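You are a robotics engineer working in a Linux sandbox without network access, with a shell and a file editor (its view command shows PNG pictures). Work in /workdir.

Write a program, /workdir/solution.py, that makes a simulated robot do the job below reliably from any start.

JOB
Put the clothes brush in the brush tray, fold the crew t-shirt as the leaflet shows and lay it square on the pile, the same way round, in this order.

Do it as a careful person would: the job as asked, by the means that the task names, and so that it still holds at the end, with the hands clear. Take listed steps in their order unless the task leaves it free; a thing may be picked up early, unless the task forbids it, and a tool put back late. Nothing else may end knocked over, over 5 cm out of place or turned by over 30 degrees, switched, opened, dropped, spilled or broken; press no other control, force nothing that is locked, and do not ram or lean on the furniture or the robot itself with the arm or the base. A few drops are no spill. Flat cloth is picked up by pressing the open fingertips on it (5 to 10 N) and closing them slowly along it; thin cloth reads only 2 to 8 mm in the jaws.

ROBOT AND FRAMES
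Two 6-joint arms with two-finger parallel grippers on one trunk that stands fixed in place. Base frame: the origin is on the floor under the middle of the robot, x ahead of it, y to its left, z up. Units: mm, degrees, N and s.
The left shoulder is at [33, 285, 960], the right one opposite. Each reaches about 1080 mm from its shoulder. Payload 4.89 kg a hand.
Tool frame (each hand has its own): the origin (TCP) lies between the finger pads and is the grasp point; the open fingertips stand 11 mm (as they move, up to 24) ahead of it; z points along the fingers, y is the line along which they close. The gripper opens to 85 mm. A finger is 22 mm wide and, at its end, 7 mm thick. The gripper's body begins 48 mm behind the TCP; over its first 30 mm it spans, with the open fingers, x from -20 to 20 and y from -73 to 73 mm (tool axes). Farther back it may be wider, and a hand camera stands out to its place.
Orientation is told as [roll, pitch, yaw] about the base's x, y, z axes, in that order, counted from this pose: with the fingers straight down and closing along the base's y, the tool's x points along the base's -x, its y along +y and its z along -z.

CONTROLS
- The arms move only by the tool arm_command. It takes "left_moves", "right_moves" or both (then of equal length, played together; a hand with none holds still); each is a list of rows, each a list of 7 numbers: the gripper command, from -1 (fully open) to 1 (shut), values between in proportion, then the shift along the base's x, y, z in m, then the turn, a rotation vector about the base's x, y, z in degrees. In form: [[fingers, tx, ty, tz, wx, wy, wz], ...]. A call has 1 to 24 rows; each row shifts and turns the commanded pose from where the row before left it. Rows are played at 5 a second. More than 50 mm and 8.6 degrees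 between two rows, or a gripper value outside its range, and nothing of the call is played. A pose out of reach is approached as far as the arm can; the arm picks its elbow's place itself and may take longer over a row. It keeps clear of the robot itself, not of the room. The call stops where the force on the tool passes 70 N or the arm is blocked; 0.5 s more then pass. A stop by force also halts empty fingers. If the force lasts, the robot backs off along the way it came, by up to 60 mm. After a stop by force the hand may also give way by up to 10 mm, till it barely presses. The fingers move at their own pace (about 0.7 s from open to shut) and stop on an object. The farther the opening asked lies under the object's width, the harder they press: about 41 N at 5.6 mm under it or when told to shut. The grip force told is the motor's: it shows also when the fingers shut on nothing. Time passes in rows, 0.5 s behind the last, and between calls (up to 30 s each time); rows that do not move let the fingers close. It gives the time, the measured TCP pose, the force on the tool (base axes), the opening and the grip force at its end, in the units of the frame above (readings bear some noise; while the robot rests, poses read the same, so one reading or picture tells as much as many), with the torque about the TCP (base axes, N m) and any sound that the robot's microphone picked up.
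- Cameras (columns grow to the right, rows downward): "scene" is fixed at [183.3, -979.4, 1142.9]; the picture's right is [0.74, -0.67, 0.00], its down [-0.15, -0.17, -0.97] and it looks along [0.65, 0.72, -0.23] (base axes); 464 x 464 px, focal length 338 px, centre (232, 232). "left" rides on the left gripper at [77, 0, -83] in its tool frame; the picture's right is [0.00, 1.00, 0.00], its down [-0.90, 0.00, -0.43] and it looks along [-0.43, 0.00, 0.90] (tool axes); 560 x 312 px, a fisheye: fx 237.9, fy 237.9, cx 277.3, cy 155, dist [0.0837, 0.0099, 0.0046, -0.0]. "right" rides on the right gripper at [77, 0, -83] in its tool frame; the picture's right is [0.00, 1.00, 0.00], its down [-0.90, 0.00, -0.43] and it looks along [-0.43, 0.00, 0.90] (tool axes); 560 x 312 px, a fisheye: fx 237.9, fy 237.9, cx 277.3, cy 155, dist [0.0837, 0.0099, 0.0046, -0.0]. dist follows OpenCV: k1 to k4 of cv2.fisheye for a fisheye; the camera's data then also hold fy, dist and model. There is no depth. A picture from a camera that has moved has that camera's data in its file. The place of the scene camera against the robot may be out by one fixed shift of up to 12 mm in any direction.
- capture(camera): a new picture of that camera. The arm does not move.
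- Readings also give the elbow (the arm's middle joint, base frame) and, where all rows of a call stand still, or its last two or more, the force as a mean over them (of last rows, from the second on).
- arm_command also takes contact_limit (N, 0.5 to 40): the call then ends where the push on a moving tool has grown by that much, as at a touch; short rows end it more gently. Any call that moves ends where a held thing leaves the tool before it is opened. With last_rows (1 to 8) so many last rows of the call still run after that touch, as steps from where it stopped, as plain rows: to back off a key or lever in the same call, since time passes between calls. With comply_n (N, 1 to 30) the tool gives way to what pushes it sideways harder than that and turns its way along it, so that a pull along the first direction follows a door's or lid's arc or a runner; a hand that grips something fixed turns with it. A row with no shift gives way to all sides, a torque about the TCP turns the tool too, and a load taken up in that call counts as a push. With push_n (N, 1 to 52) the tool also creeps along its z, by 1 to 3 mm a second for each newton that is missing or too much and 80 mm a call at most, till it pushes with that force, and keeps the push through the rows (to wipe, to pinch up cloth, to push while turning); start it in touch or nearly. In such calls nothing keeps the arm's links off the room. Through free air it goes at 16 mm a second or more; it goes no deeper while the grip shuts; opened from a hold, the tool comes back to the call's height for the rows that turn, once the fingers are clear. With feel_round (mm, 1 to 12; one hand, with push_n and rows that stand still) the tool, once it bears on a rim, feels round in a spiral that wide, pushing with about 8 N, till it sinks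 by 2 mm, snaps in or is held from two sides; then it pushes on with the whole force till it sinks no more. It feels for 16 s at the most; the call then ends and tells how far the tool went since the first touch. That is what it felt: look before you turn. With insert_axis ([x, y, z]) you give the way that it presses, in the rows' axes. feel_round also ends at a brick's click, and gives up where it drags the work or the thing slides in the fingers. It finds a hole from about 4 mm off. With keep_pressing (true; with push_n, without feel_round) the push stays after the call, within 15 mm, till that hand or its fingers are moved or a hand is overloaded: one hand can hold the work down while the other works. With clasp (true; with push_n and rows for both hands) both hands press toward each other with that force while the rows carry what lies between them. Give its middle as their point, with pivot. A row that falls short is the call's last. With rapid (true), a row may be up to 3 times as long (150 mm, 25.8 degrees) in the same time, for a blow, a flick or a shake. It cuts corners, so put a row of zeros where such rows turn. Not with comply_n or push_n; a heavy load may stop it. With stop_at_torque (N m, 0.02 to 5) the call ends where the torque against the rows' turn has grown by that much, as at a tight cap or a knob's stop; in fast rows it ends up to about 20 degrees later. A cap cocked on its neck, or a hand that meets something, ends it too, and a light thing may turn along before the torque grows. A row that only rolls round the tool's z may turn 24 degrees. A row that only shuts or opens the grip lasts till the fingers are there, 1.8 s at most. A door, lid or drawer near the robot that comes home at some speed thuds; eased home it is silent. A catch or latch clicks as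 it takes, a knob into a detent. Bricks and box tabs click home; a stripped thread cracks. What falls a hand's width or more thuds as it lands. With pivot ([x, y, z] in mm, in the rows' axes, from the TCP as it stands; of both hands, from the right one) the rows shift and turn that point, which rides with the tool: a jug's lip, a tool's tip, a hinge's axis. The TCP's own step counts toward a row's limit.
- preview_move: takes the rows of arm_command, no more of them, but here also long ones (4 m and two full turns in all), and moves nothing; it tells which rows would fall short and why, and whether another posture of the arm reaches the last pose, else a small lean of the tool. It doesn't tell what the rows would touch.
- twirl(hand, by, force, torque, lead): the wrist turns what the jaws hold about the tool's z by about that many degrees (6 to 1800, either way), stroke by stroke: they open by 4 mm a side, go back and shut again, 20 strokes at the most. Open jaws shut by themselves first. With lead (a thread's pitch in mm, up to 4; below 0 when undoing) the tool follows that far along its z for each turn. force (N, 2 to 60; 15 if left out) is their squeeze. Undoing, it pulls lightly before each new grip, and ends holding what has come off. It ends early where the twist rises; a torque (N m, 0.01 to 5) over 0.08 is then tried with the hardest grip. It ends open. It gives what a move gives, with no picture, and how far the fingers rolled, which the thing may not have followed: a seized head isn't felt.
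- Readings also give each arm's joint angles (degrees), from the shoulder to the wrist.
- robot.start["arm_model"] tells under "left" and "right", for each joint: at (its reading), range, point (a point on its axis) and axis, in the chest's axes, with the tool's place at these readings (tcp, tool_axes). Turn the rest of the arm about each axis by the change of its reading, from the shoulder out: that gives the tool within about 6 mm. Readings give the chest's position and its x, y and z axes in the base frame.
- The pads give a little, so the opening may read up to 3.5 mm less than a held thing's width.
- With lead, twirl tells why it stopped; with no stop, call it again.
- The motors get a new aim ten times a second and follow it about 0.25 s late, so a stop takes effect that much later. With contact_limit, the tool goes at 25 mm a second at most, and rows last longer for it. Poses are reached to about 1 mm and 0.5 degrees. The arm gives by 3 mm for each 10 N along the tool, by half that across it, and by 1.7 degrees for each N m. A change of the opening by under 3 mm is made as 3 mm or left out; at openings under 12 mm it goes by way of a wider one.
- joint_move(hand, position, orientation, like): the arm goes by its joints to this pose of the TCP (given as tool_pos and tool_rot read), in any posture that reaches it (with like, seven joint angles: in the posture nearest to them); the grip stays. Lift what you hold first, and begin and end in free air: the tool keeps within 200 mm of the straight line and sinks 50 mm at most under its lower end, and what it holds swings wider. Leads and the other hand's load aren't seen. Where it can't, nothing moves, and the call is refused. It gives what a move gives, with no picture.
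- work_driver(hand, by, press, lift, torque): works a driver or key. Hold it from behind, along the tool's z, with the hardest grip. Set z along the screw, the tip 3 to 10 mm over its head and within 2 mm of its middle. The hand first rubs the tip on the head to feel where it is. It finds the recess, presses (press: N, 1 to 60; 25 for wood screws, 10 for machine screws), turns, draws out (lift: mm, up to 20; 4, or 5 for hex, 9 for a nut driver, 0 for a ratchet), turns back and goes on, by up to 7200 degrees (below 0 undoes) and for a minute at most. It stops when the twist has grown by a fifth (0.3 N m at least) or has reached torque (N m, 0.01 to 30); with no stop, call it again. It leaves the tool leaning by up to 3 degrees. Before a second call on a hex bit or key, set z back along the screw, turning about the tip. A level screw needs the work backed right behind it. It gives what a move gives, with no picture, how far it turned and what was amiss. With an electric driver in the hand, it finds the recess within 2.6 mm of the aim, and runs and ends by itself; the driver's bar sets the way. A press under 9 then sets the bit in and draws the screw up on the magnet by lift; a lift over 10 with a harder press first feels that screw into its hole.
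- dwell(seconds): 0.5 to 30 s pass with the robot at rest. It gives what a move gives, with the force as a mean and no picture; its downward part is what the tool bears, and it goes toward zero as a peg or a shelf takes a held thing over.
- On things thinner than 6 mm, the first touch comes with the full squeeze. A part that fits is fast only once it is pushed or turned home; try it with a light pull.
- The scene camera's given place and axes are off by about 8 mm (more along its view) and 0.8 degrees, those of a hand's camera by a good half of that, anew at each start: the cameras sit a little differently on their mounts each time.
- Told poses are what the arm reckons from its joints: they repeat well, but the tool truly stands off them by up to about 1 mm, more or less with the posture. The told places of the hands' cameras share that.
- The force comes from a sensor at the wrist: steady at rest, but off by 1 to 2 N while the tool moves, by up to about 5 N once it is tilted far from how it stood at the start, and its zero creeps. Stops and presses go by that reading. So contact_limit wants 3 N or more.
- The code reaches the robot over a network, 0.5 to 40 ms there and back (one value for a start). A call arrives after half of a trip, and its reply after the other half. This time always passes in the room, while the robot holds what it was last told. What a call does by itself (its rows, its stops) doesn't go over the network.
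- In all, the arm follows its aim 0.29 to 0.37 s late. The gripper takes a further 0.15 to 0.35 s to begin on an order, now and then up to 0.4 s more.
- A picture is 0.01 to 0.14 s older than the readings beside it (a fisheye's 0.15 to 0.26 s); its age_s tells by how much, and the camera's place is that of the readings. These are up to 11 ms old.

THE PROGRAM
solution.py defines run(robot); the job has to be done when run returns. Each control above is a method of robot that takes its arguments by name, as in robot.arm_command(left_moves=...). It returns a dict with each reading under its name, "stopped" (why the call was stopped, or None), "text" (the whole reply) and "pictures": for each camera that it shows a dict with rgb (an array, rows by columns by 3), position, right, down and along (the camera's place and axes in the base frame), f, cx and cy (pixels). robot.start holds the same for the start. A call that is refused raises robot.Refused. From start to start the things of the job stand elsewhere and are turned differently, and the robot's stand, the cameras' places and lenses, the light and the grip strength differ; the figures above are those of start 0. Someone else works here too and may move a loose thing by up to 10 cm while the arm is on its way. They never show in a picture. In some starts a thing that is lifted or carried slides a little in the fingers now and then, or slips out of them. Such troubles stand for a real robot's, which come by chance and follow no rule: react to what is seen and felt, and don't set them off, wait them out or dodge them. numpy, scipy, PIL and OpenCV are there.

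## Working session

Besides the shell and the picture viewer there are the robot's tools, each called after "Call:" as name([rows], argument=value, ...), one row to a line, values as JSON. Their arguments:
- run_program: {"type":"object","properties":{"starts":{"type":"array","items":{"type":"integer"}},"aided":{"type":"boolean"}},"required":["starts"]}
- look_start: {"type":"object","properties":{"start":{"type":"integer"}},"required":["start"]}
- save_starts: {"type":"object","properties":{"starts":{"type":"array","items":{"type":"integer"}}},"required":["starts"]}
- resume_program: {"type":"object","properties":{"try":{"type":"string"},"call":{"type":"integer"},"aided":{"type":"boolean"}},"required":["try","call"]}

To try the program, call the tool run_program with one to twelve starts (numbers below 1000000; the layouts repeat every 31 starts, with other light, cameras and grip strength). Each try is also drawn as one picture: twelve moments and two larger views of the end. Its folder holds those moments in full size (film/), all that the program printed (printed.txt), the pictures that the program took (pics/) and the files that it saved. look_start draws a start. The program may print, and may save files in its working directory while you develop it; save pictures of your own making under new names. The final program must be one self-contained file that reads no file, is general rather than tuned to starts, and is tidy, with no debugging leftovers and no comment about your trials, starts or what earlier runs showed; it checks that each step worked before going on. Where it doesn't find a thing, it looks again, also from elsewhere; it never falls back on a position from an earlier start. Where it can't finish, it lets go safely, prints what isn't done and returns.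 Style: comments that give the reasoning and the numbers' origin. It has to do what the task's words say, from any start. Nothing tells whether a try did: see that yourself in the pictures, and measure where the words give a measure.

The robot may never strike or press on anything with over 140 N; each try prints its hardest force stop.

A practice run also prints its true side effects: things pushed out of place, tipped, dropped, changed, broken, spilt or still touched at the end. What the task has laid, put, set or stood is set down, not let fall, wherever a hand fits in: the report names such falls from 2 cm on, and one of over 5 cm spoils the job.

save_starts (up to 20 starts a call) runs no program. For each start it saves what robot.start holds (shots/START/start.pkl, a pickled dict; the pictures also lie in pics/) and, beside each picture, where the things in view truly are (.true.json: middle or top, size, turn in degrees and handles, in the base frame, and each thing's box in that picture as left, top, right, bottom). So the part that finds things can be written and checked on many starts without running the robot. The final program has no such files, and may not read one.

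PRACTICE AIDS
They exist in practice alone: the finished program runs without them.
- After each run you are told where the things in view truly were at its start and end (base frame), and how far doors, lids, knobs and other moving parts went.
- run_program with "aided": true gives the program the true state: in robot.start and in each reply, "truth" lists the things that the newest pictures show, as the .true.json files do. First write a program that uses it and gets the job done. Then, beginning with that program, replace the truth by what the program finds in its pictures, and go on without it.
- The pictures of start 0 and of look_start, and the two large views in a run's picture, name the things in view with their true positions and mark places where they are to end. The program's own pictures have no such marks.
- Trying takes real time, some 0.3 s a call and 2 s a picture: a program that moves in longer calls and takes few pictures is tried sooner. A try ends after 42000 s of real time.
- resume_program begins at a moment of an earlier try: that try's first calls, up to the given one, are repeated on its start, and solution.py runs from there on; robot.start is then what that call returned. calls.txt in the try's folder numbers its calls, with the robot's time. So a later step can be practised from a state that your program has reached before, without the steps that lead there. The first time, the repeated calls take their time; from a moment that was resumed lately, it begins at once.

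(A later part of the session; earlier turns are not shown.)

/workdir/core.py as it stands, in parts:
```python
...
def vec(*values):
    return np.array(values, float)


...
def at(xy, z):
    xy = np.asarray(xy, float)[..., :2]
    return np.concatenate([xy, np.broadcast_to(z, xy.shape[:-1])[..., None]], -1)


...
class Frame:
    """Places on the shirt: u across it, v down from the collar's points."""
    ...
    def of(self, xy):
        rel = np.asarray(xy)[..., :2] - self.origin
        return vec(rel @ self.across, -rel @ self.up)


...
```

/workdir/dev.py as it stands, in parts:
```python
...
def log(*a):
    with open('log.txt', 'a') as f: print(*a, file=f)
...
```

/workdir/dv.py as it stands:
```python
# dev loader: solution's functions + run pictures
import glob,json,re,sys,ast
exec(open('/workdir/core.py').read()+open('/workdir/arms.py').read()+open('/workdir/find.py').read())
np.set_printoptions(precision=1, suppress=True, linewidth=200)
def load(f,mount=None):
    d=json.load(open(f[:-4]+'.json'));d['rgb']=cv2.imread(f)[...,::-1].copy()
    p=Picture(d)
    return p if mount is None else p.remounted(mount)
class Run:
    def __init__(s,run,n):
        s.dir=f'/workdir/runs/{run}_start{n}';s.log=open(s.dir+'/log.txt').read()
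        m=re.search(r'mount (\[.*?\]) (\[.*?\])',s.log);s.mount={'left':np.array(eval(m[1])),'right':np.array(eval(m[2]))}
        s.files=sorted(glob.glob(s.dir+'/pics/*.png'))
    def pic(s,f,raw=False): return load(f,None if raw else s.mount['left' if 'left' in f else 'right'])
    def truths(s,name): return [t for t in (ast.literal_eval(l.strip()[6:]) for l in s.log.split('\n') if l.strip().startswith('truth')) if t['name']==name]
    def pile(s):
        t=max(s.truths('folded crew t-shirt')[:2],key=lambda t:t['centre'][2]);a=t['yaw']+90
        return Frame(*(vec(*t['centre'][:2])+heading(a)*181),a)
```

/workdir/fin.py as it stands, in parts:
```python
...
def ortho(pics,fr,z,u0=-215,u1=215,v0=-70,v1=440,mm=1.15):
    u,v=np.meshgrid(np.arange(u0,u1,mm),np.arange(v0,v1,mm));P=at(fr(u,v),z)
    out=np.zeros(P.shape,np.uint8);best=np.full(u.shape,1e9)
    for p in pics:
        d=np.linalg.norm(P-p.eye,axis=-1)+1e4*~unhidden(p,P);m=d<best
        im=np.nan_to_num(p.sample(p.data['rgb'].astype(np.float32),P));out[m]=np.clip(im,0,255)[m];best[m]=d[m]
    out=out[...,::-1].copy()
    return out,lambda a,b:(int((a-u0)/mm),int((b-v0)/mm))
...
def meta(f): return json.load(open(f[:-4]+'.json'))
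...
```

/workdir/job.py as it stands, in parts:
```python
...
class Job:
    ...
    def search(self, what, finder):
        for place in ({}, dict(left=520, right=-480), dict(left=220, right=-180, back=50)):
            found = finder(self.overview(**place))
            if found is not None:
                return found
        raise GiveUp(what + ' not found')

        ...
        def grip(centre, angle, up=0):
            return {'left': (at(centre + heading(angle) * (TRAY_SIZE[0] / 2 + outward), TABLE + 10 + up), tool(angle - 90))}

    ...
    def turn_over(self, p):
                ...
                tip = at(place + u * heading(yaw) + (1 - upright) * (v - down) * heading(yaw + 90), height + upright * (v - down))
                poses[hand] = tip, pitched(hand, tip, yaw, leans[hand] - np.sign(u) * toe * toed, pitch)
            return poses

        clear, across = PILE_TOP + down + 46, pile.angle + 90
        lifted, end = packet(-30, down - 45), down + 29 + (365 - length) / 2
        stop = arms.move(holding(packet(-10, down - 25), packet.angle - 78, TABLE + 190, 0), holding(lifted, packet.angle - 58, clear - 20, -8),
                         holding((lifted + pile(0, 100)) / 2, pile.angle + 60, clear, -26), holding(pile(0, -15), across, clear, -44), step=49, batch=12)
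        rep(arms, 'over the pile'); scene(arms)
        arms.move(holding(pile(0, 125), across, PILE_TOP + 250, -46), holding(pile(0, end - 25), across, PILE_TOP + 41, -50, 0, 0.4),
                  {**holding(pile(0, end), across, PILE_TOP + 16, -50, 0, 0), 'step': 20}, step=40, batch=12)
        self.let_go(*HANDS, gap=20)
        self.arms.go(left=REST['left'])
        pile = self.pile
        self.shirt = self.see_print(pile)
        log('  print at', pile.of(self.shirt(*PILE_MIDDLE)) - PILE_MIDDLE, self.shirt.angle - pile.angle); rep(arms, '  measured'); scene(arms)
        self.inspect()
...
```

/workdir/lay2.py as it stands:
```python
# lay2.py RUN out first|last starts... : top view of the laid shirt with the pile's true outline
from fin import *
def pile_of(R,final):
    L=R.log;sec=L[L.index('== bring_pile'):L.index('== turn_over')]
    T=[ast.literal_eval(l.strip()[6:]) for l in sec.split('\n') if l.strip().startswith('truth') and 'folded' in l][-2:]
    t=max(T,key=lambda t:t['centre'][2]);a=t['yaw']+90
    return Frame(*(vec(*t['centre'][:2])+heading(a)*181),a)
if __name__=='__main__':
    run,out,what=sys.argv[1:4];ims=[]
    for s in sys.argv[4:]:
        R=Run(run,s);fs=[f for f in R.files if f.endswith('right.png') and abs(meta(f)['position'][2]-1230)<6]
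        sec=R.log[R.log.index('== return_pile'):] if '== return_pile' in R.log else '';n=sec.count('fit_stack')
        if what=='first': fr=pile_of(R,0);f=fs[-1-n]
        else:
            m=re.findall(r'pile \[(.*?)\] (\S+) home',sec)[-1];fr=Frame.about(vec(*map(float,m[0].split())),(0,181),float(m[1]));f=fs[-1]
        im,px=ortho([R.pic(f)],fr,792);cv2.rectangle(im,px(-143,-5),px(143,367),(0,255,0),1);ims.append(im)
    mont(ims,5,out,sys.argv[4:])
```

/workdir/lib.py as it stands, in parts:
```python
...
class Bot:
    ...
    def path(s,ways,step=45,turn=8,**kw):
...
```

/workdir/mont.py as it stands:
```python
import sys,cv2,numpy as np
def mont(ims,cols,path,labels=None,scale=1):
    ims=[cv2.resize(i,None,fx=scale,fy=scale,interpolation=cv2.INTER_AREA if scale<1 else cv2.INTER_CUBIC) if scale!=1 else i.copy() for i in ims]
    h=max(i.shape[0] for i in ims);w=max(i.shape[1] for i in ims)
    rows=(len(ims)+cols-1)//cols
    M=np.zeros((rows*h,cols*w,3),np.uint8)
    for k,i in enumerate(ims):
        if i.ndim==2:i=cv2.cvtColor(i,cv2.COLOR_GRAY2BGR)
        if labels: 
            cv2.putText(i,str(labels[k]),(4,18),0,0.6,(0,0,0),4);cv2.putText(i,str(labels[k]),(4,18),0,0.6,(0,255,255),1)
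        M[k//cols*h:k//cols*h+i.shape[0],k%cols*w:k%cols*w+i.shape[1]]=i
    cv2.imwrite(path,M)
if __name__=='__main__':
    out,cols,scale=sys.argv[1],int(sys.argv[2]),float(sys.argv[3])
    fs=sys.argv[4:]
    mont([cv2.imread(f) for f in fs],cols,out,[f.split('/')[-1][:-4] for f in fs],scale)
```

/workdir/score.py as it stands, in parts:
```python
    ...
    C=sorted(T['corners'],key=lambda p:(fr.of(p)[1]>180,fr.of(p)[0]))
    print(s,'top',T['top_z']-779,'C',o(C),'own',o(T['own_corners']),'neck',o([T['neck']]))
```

View /tmp/a.png

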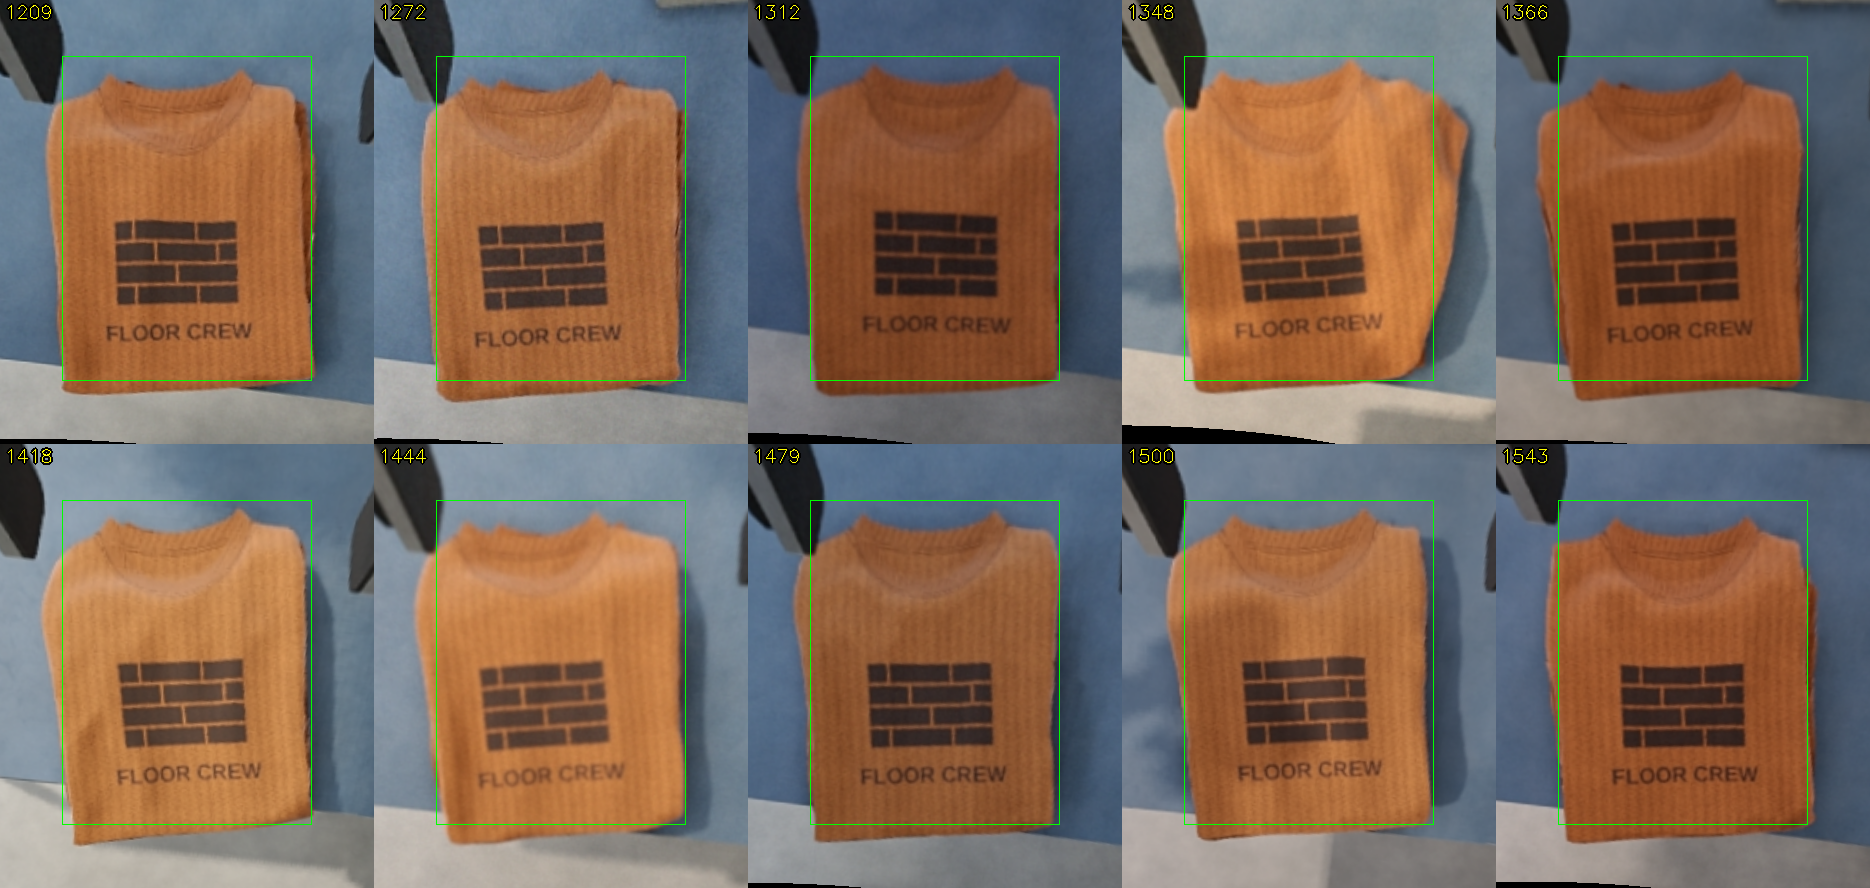

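View /workdir/runs/026_start1500/film.png

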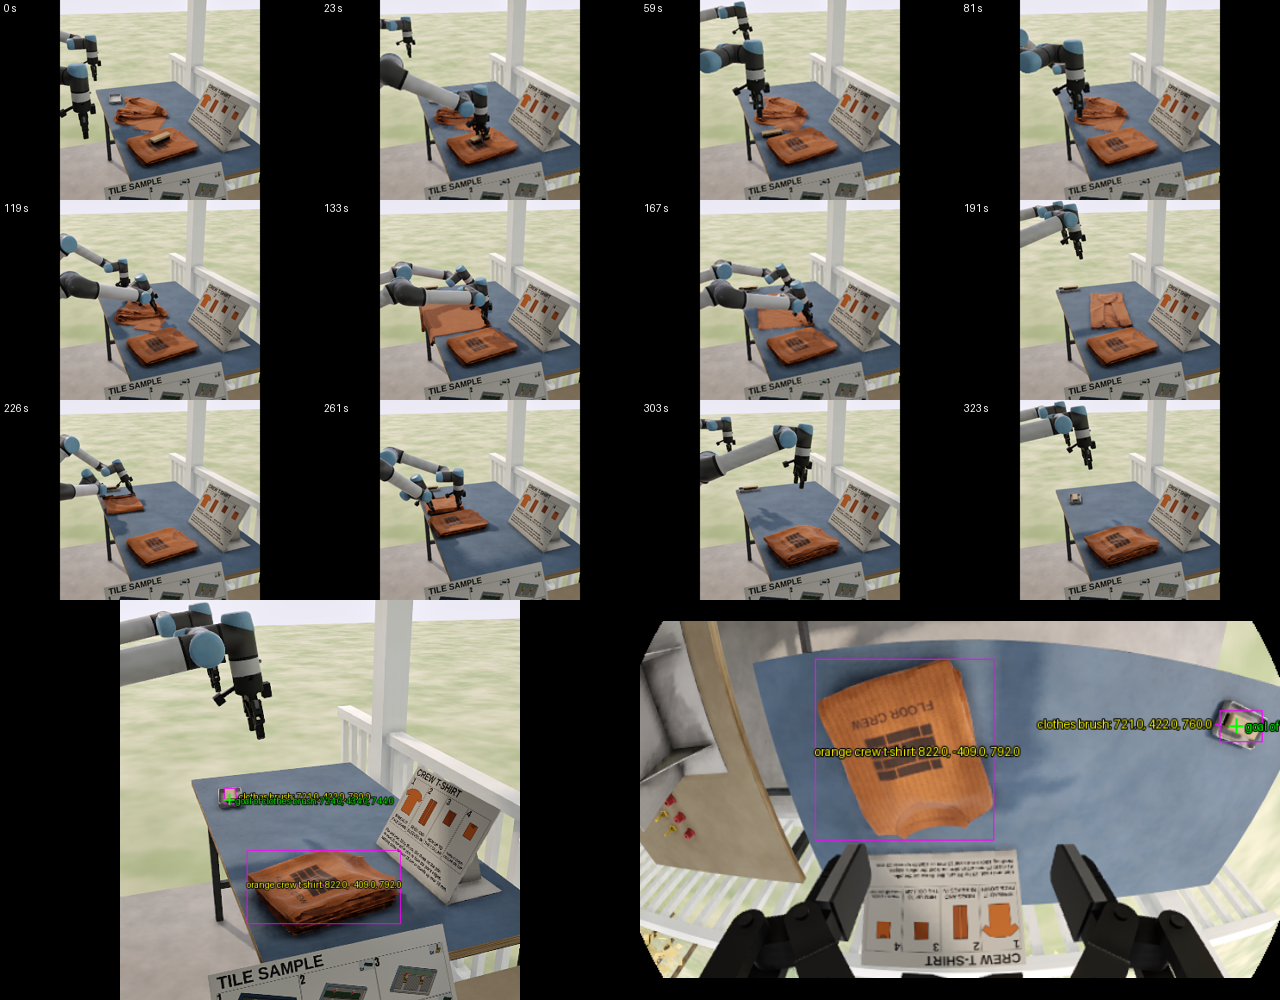

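```bash
cd /workdir && cat > hang.py <<'EOF'
# hang.py RUN out starts... : scene crops while the packet hangs over the pile, + truth in the pile's frame
from lay2 import *
ims=[]
for s in sys.argv[3:]:
    R=Run(sys.argv[1],s);fr=pile_of(R,0);L=R.log;sec=L[L.index('over the pile'):]
    T=[ast.literal_eval(l.strip()[6:]) for l in sec.split('\n') if l.strip().startswith('truth') and 'orange' in l][0]
    o=lambda P:' '.join('(%4.0f %4.0f %3.0f)'%(*fr.of(p),p[2]-779) for p in P)
    print(s,'own',o(T['own_corners']),'neck',o([T['neck']]),'C',o(sorted(T['corners'],key=lambda p:p[2])[:2]))
    fs=[f for f in R.files if 'scene' in f];n=len(re.findall("truth {'name': 'orange",sec))-sec.count('fit_stack')
    f=fs[-4];d=meta(f);im=cv2.imread(f);A=np.transpose([d['right'],d['down'],d['along']]);q=(at(fr(0,0),960)-d['position'])@A
    x,y=int(d['cx']+d['f']*q[0]/q[2]),int(d['cy']+d['f']*q[1]/q[2]);w=int(d['f']*260/q[2])
    ims.append(cv2.resize(np.pad(im,((200,200),(200,200),(0,0)))[y+200-w:y+200+w,x+200-w:x+200+w],(400,400),interpolation=cv2.INTER_CUBIC))
mont(ims,4,sys.argv[2],sys.argv[3:])
EOF
python hang.py 026 /tmp/a.png 1209 1272 1312 1348 1366 1418 1444 1479 1500 1543 1558; sed -n '/== turn_over/,/print at/p' runs/026_start1348/log.txt | grep -v truth | cut -c1-200
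```

```text
1209 own ( -54   -2  80) (  83  -15  42) ( -69   -7 174) ( -10  -35 127) neck ( -25  -42  34) C (-126   29  78) ( 103  -62  89)
1272 own ( -88  -22  81) (  89  -46  61) ( -44   -8 141) (  14  -47 132) neck ( -26  -51  37) C ( 116  -89  53) (-161  -59  64)
1312 own ( -80  -23  95) (  80  -31  62) ( -37  -11 151) (  20  -42 128) neck (  -8  -56  35) C ( 115  -67  45) (-165  -52  60)
1348 own ( -81  -24  71) ( 132   11  42) (  81  -53  42) (  -6  -57 127) neck ( -30  -36  31) C ( 160 -115  62) ( 142    4  65)
1366 own (-114    2  69) (  72  -15  61) ( -48    4 126) (   4  -18 128) neck ( -23  -28  30) C (-162  -30  56) ( 117   29  69)
1418 own ( -75  -20  89) (  55  -37  54) ( -42    3 145) (  -6  -31 131) neck ( -20  -45  35) C ( 112  -70  59) (-165  -37  60)
1444 own ( -87  -20  78) (  80  -40  49) ( -28    3 131) (   0  -22 127) neck ( -31  -32  32) C ( 121  -65  63) (-154  -50  97)
1479 own ( -75   -4  82) (  66  -22  46) ( -58   -5 139) (  11  -21 131) neck ( -12  -27  32) C ( 119  -53  57) (-157  -37  69)
1500 own ( -71  -11  83) (  52  -24  56) ( -32  -15 126) (  10  -31 126) neck ( -21  -45  30) C ( 115  -55  52) (-164  -47  56)
1543 own ( -95  -17  86) (  96  -35  59) ( -30  -10 144) (  33  -34 139) neck ( -14  -41  35) C (-146  -67  56) ( 121  -62  62)
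1558 own ( -94  -21  80) (  62  -33  52) ( -62  -13 159) (   8  -43 127) neck ( -12  -53  32) C ( 123  -67  63) (-156  -52  69)
== turn_over
  lean 0 22
  rim left [-4.7 -4.6 -4.3]
  rim right [0.8 0.7 0.6]
  press t=231.4 real=5062 l:[846.1 157.1 744.5] F[-0.4, 0.1, 3.7] gap 40.8/0.2 r:[672.5 155.2 747.8] F[-0.6, -0.9, 3.3] gap 40.5/0.7 
  press t=232.2 real=5133 l:[846.3 156.6 743.7] F[-0.7, 0.4, 5.5] gap 40.8/0.6 r:[672.5 155.3 747.8] F[-1.1, -1.3, 5.3] gap 40.5/0.9 
  shut t=233.8 real=5298 l:[847.  157.3 749. ] F[-0.9, 1.5, 10.4] gap 6.8/22.2 r:[672.7 155.4 750.3] F[0.7, -1.8, 6.4] gap 4.8/21.9 
  pinched t=235.0 real=5412 l:[846.3 157.2 757.2] F[-0.7, 0.9, 0.2] gap 6.5/21.9 r:[672.7 155.3 760.3] F[0.5, -0.4, -1.3] gap 4.1/22.3 
  held {'left': array([ 88. , 326.8]), 'right': array([-87. , 327.8])}
over the pile t=240.6 real=5884 l:[ 960.7   52.6 1151.4] F[0.6, 0.8, -0.4] gap 6.1/21.4 r:[ 990.3 -124.  1150.3] F[1.0, -0.3, -1.7] gap 4.1/22.4 
  before letting go t=245.0 real=6219 l:[593.4  -8.1 794.7] F[1.1, 1.4, 1.9] gap 6.5/21.4 r:[ 621.1 -185.1  792.3] F[1.5, 0.1, -1.0] gap 4.1/22.3 
  fit_stack [ 964.   -30.9   10.9  198.7  139.9 -155.5 -139.6  365.1  365.5] 0.7
print [783.2 -62.1] 11.93964584256539 match 0.87
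  print at [-12.    0.6] 3.5
```

View /tmp/a.png

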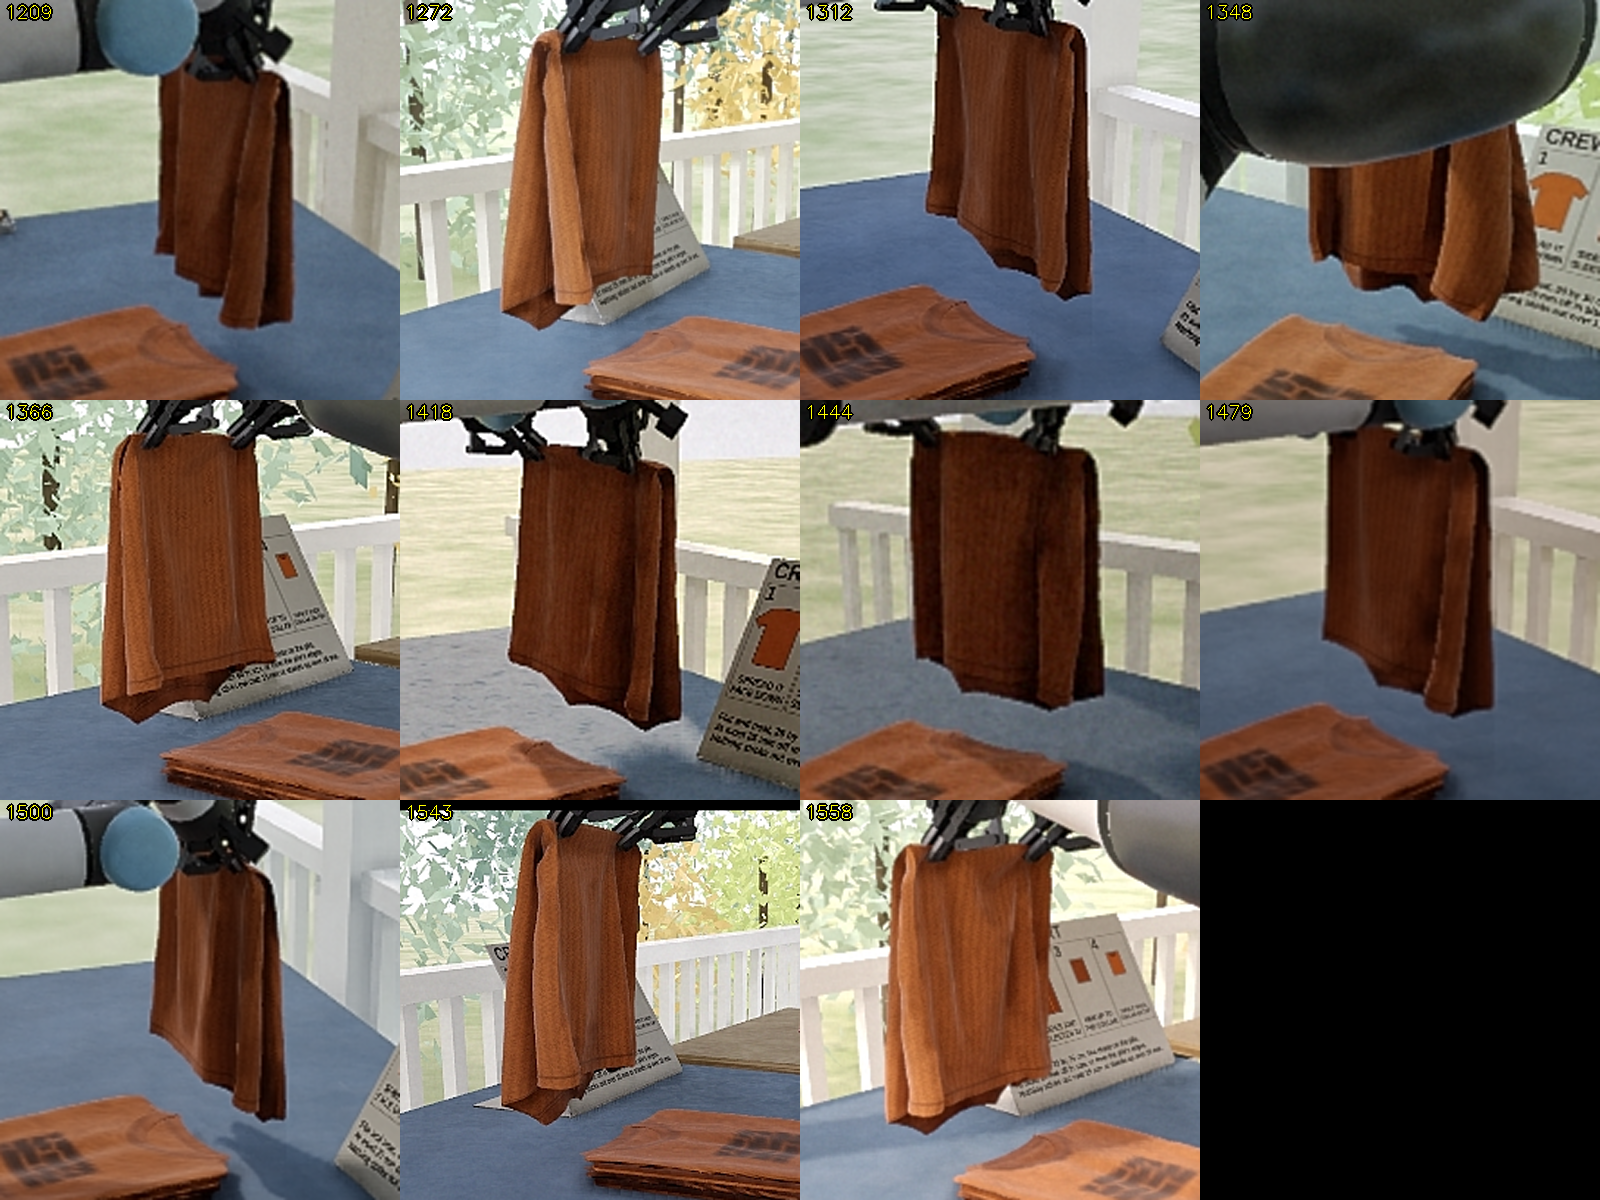

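```bash
cd /workdir && for d in runs/021_start* runs/022_start* runs/026_start*; do [ -f $d/log.txt ] && grep -q "== turn_over" $d/log.txt && echo "$(basename $d) $(sed -n '/== turn_over/,/held/p' $d/log.txt | grep -E 'lean|rim|shut|pinched|press' | tail -3 | sed -E 's/t=[0-9.]+ real=[0-9]+//; s/F\[[^,]*,[^,]*, ([^]]*)\]/F\1/g; s/\[ ?[0-9.]+ +[-0-9.]+ +([0-9.]+) ?\]/\1/g; s/ +/ /g' | tr '\n' '|')"; done | cut -c1-250
```

```text
021_start468  press l:745.2 F5.0 gap 40.0/0.9 r:744.5 F5.9 gap 40.7/0.7 | shut l:751. F12.2 gap 7.6/23.2 r:749.2 F8.4 gap 6.4/24.1 | pinched l:758.1 F1.4 gap 6.0/23.9 r:756.9 F0.6 gap 5.2/24.3 |
021_start500  press l:744.2 F4.8 gap 40.0/1.2 r:744.8 F5.9 gap 40.7/0.9 | shut l:747.6 F8.9 gap 6.3/26.9 r:748.5 F8.5 gap 6.3/27.1 | pinched l:756.8 F0.2 gap 5.9/26.9 r:757.9 F0.8 gap 5.5/26.6 |
021_start532  press l:746.1 F5.4 gap 40.5/0.6 r:747.2 F3.9 gap 40.7/1.2 | shut l:751.3 F11.9 gap 6.0/32.1 r:751.1 F6.8 gap 4.8/32.1 | pinched l:758.1 F1.3 gap 5.5/31.8 r:760.9 F0.3 gap 4.8/31.6 |
021_start566  press l:747. F6.2 gap 40.8/1.0 r:746.7 F5.9 gap 40.0/1.0 | shut l:748.6 F6.2 gap 3.2/31.0 r:751.4 F10.7 gap 5.7/31.3 | pinched l:759.3 F0.2 gap 3.2/31.6 r:759.1 F-0.4 gap 5.1/31.0 |
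021_start600  press l:747.5 F6.7 gap 40.3/1.4 r:748. F6.4 gap 40.3/1.2 | shut l:749.9 F6.3 gap 3.1/42.7 r:752.9 F10.9 gap 6.7/42.7 | pinched l:759.1 F-0.3 gap 3.1/42.9 r:760.4 F0.7 gap 6.7/43.1 |
021_start666  press l:743.1 F5.3 gap 40.8/0.9 r:745.3 F6.8 gap 40.0/0.5 | shut l:748.9 F12.6 gap 6.8/43.8 r:749.5 F9.7 gap 4.9/43.6 | pinched l:756. F2.1 gap 5.7/44.0 r:757.5 F0.5 gap 4.3/44.0 |
021_start700  press l:744.6 F6.1 gap 40.8/0.6 r:745.5 F6.2 gap 40.0/1.0 | shut l:749.9 F13.3 gap 6.8/33.9 r:749.2 F9.4 gap 3.2/33.8 | pinched l:756.5 F1.4 gap 5.5/33.9 r:757.2 F-1.0 gap 3.2/33.9 |
021_start733  press l:746.3 F5.7 gap 39.9/0.5 r:746.7 F3.6 gap 40.9/0.7 | shut l:751.6 F12.2 gap 6.3/44.0 r:751.1 F8.4 gap 7.3/43.6 | pinched l:758.5 F1.2 gap 5.9/43.6 r:759.9 F0.4 gap 6.3/44.0 |
021_start765  press l:745.1 F6.3 gap 40.0/0.8 r:746.3 F5.6 gap 40.7/0.5 | shut l:751. F12.2 gap 6.9/38.0 r:752.1 F10.9 gap 6.4/37.7 | pinched l:758.3 F0.6 gap 6.0/37.9 r:759.9 F-0.1 gap 6.0/37.8 |
021_start835  press l:746.9 F5.6 gap 40.7/0.7 r:747.3 F5.4 gap 40.7/0.6 | shut l:750.5 F10.2 gap 6.4/40.5 r:751.5 F8.7 gap 6.9/40.8 | pinched l:759.8 F1.7 gap 5.3/40.9 r:759.6 F0.1 gap 6.4/40.8 |
022_start1073  press l:743.7 F5.0 gap 40.0/1.4 r:747.7 F7.3 gap 40.7/0.2 | shut l:748.4 F10.1 gap 8.5/20.3 r:750.9 F8.0 gap 6.7/20.8 | pinched l:756. F0.1 gap 7.0/21.1 r:759.4 F0.8 gap 6.3/21.2 |
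022_start1100  press l:743.2 F5.0 gap 40.3/0.3 r:748.3 F6.7 gap 40.3/0.2 | shut l:746.9 F7.6 gap 7.5/40.5 r:751.2 F9.3 gap 4.9/41.2 | pinched l:756.7 F-0.3 gap 7.2/40.9 r:760.3 F0.6 gap 4.3/40.6 |
022_start1158  press l:744.2 F5.7 gap 40.3/0.6 r:750.4 F5.6 gap 40.0/0.5 | shut l:748.9 F10.2 gap 6.7/42.8 r:753.8 F9.1 gap 5.8/42.4 | pinched l:757. F0.2 gap 6.1/42.8 r:762.9 F1.1 gap 5.8/42.8 |
022_start1205  press l:746.1 F5.9 gap 40.0/1.2 r:748.1 F4.8 gap 40.0/0.8 | shut l:750.4 F10.7 gap 5.5/29.8 r:751.8 F7.2 gap 6.0/29.8 | pinched l:758.2 F1.0 gap 5.2/29.7 r:761.2 F0.2 gap 5.2/29.8 |
022_start994  press l:743.1 F6.7 gap 40.3/1.4 r:749. F6.9 gap 40.0/0.8 | shut l:749. F13.1 gap 6.8/39.6 r:753.2 F11.1 gap 6.5/39.8 | pinched l:756.2 F0.7 gap 6.1/39.3 r:761.2 F0.7 gap 6.1/39.8 |
026_start1209  press l:744.2 F4.6 gap 40.2/1.0 r:747.4 F8.0 gap 40.2/1.7 | shut l:748.3 F9.3 gap 7.7/20.3 r:751.9 F10.7 gap 8.0/20.1 | pinched l:757. F-0.3 gap 7.7/19.8 r:759.5 F0.8 gap 6.6/19.6 |
026_start1272  press l:743.8 F6.3 gap 40.5/1.4 r:747.6 F9.5 gap 40.7/0.7 | shut l:747.3 F9.9 gap 6.9/32.8 r:751.4 F11.5 gap 6.0/33.0 | pinched l:755.7 F0.1 gap 6.4/33.1 r:759.1 F1.9 gap 5.6/32.5 |
026_start1312  press l:744. F4.7 gap 40.5/0.9 r:747.6 F7.3 gap 40.5/0.6 | shut l:749.4 F10.6 gap 7.6/21.6 r:751.5 F10.4 gap 6.4/21.8 | pinched l:757.2 F0.7 gap 6.4/21.8 r:758.6 F0.6 gap 6.0/22.3 |
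026_start1348  press l:743.7 F5.5 gap 40.8/0.6 r:747.8 F5.3 gap 40.5/0.9 | shut l:749. F10.4 gap 6.8/22.2 r:750.3 F6.4 gap 4.8/21.9 | pinched l:757.2 F0.2 gap 6.5/21.9 r:760.3 F-1.3 gap 4.1/22.3 |
026_start1366  press l:743.8 F4.9 gap 40.3/1.3 r:747. F6.5 gap 39.9/0.4 | shut l:749.5 F11.5 gap 6.7/29.8 r:751.1 F10.9 gap 5.7/29.9 | pinched l:756.4 F0.1 gap 6.3/29.7 r:759. F-0.4 gap 5.7/29.7 |
026_start1418  press l:744. F4.6 gap 40.0/0.4 r:748.3 F7.0 gap 40.5/0.4 | shut l:748.3 F9.1 gap 7.3/34.7 r:752.8 F9.8 gap 7.7/35.2 | pinched l:757. F-0.2 gap 7.3/35.4 r:760.5 F0.4 gap 5.9/34.8 |
026_start1444  press l:743.7 F5.8 gap 40.6/1.2 r:748.6 F4.7 gap 40.6/1.1 | shut l:748.3 F10.0 gap 6.6/41.2 r:754.6 F12.6 gap 5.5/40.7 | pinched l:756. F-0.3 gap 6.6/40.5 r:761.4 F1.1 gap 4.7/40.1 |
026_start1479  press l:743.1 F5.3 gap 40.8/0.8 r:747.4 F6.7 gap 40.3/1.3 | shut l:747.6 F10.8 gap 7.5/24.8 r:751.5 F8.8 gap 7.5/25.3 | pinched l:755.7 F-0.2 gap 7.3/24.9 r:760. F0.8 gap 6.8/25.1 |
026_start1500  press l:744.2 F4.9 gap 40.0/1.3 r:748.4 F8.5 gap 40.3/0.7 | shut l:749.4 F10.6 gap 6.8/41.3 r:753.3 F12.0 gap 5.9/40.9 | pinched l:756.5 F-0.5 gap 6.5/40.6 r:759.6 F1.7 gap 5.6/40.7 |
026_start1543  press l:744.8 F4.6 gap 40.0/0.4 r:746.1 F7.4 gap 40.0/0.3 | shut l:750. F9.8 gap 7.5/33.7 r:750.5 F10.5 gap 7.5/34.2 | pinched l:758.2 F0.1 gap 6.4/34.2 r:758.5 F1.8 gap 6.4/33.7 |
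026_start1558  press l:744.4 F4.7 gap 40.0/0.6 r:748.5 F5.6 gap 40.0/0.3 | shut l:749.7 F10.7 gap 7.6/25.8 r:753.3 F10.3 gap 8.0/26.1 | pinched l:757.3 F-0.5 gap 6.8/25.6 r:761.2 F0.9 gap 7.6/26.3 |
```

```bash
cd /workdir && cat > pinchpics.py <<'EOF'
# pinchpics.py RUN out hand starts... : that hand's three pictures of the crease pinch (hover, pressed, pinched)
from fin import *
ims=[];lab=[]
for s in sys.argv[4:]:
    R=Run(sys.argv[1],s);sc=[i for i,f in enumerate(R.files) if 'scene' in f]
    fs=[f for f in R.files[:sc[-4]] if sys.argv[3] in f][-3:]
    for f in fs: ims.append(cv2.resize(cv2.imread(f)[60:290,120:440],None,fx=1.5,fy=1.5,interpolation=cv2.INTER_CUBIC));lab.append(s)
mont(ims,3,sys.argv[2],lab)
EOF
python pinchpics.py 026 /tmp/a.png right 1348 1500 1479 1366
```

```text
(no output)
```

View /tmp/a.png

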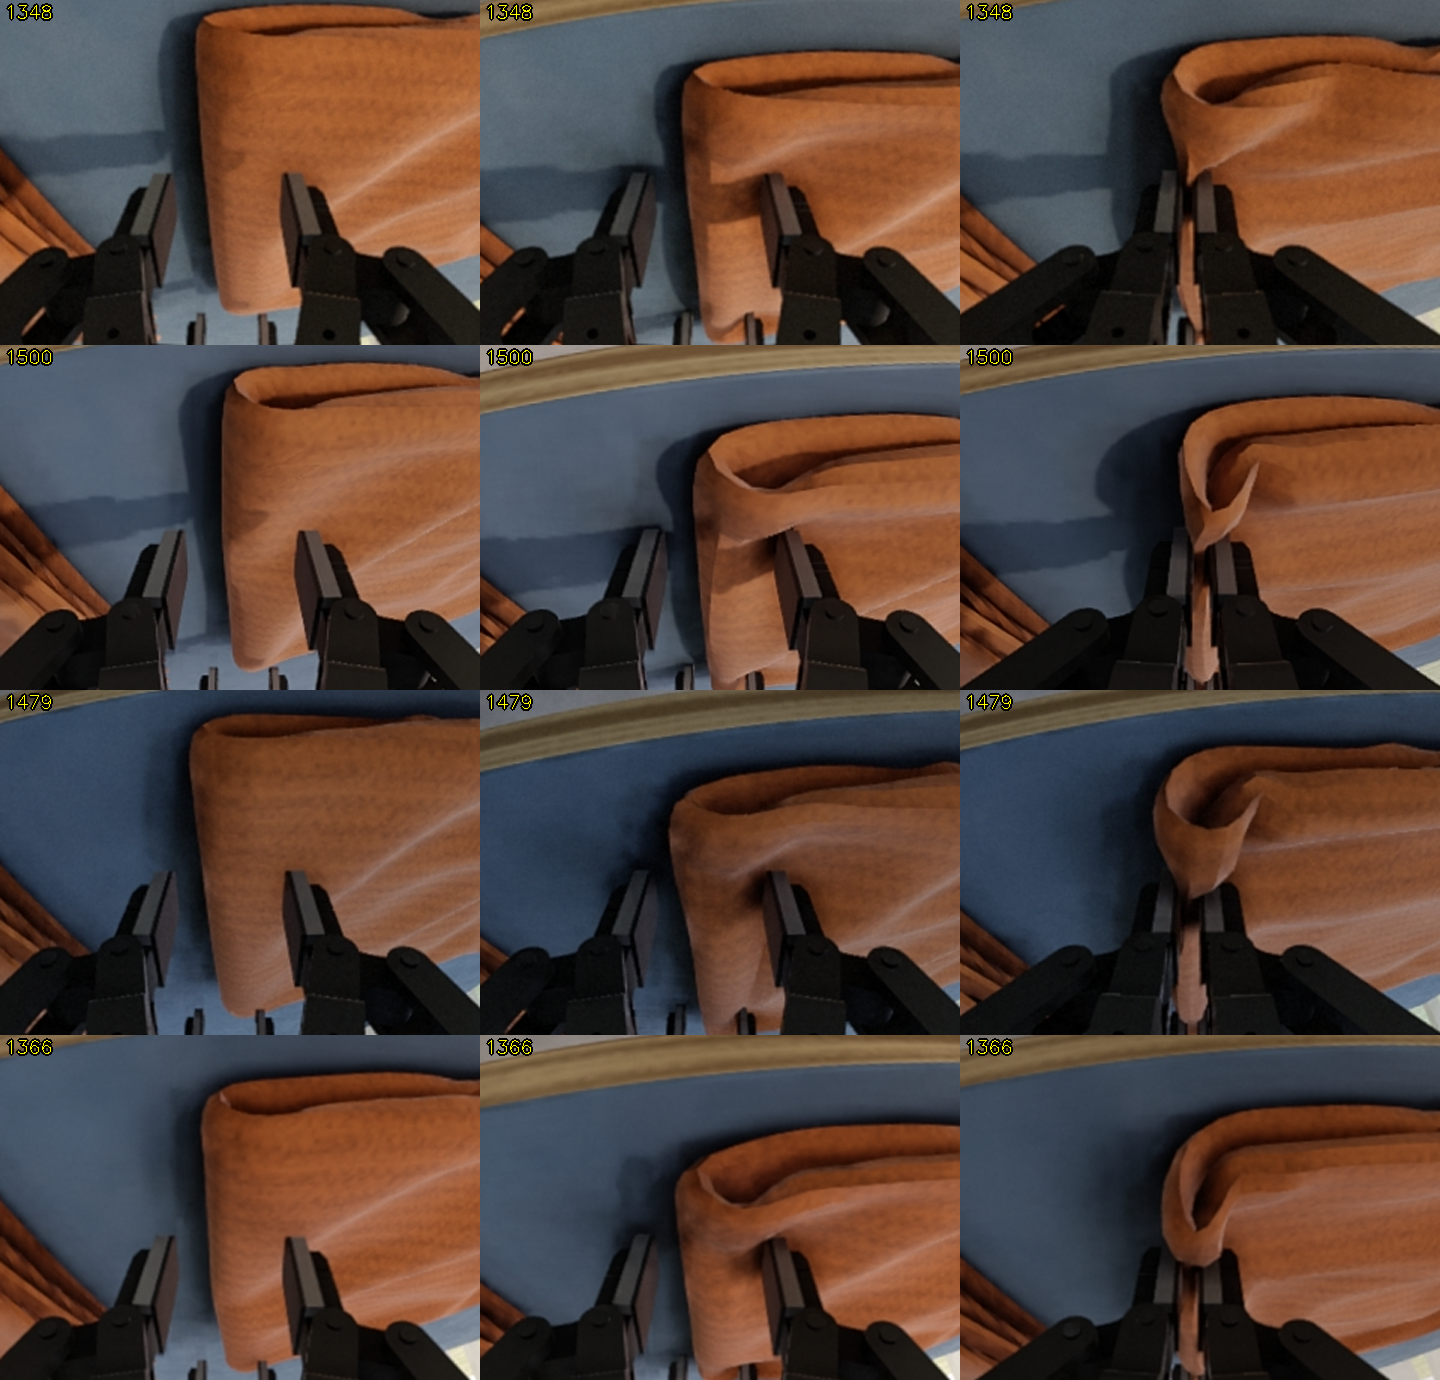

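```bash
cd /workdir && cat > /tmp/t3.py <<'EOF'
import sys; sys.path.insert(0,'/workdir')
from dv import *
for d in sorted(glob.glob('/workdir/runs/02[126]_start*')+glob.glob('/workdir/runs/019_start*')):
    n=int(d.split('start')[1]);L=n%31
    try: R=Run(d.split('/')[-1][:3],n)
    except Exception: continue
    T={}
    for c in('scene','left','right'):
        for t in json.load(open(f'/workdir/shots/{L}/pics/000_{c}.true.json'))['things']:T[t['name']]=t
    g=re.search(r'brush grip.* r:\[(.*?)\]',R.log)[1];g=vec(*map(float,g.split()))
    b=np.linalg.norm(g[:2]-T['clothes brush']['centre'][:2])
    tr=R.truths('brush tray');t=np.linalg.norm(vec(*tr[0]['centre'])-T['brush tray']['centre'])
    neck=re.search(r'necks \[\(array\(\[(.*?)\]',R.log);k=vec(*map(float,neck[1].split(',')))-T['orange crew t-shirt']['centre'][:2] if neck else vec(0,0)
    P=[p for p in R.truths('folded crew t-shirt') if p['centre'][2]>765];pm=np.linalg.norm(vec(*P[0]['centre'][:2])-T['clothes brush']['centre'][:2]) if P else 0
    ev=[R.log.count('brush grip'),R.log.count('tray grip'),R.log.count('left the tool')]
    if b>12 or t>6 or np.linalg.norm(k-(205,44))>8 or pm>25 or ev[0]!=2 or ev[2]: print(d[-13:],round(b),round(t),k,round(pm),ev)
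EOF
python /tmp/t3.py; cat > /tmp/t4.py <<'EOF'
import sys; sys.path.insert(0,'/workdir')
from fin import *
ims=[]
for s in (1209,1312,1348,1444):
    R=Run('026',s);m=re.search(r'necks \[\(array\(\[(.*?)\]\), np.float64\((.*?)\)',R.log);fr=Frame(*map(float,m[1].split(',')),float(m[2]))
    fs=[f for f in R.files if 'scene' not in f and abs(meta(f)['position'][2]-1080)<8 and meta(f)['position'][0]>780][:2]
    for f in fs:
        im,px=ortho([R.pic(f)],fr,772,-40,300,-30,330,0.75);cv2.circle(im,px(141.5,113),4,(0,255,0),1);ims.append(im)
mont(ims,4,'/tmp/a.png',[str(i) for i in range(len(ims))])
EOF
python /tmp/t4.py
```

```text
/019_start156 1 0 [205.1  43.8] 17 [2, 1, 1]
/019_start317 2 0 [0. 0.] 16 [2, 1, 0]
/019_start360 2 0 [206.2  46.6] 16 [2, 1, 1]
/019_start427 1 0 [0. 0.] 0 [2, 0, 0]
/019_start459 3 1 [207.9  41.3] 17 [2, 1, 1]
/021_start532 1 290 [207.1  45.4] 16 [3, 2, 1]Traceback (most recent call last):
  File "/tmp/t3.py", line 12, in <module>
    tr=R.truths('brush tray');t=np.linalg.norm(vec(*tr[0]['centre'])-T['brush tray']['centre'])
                                                    ~~^^^
IndexError: list index out of range
```

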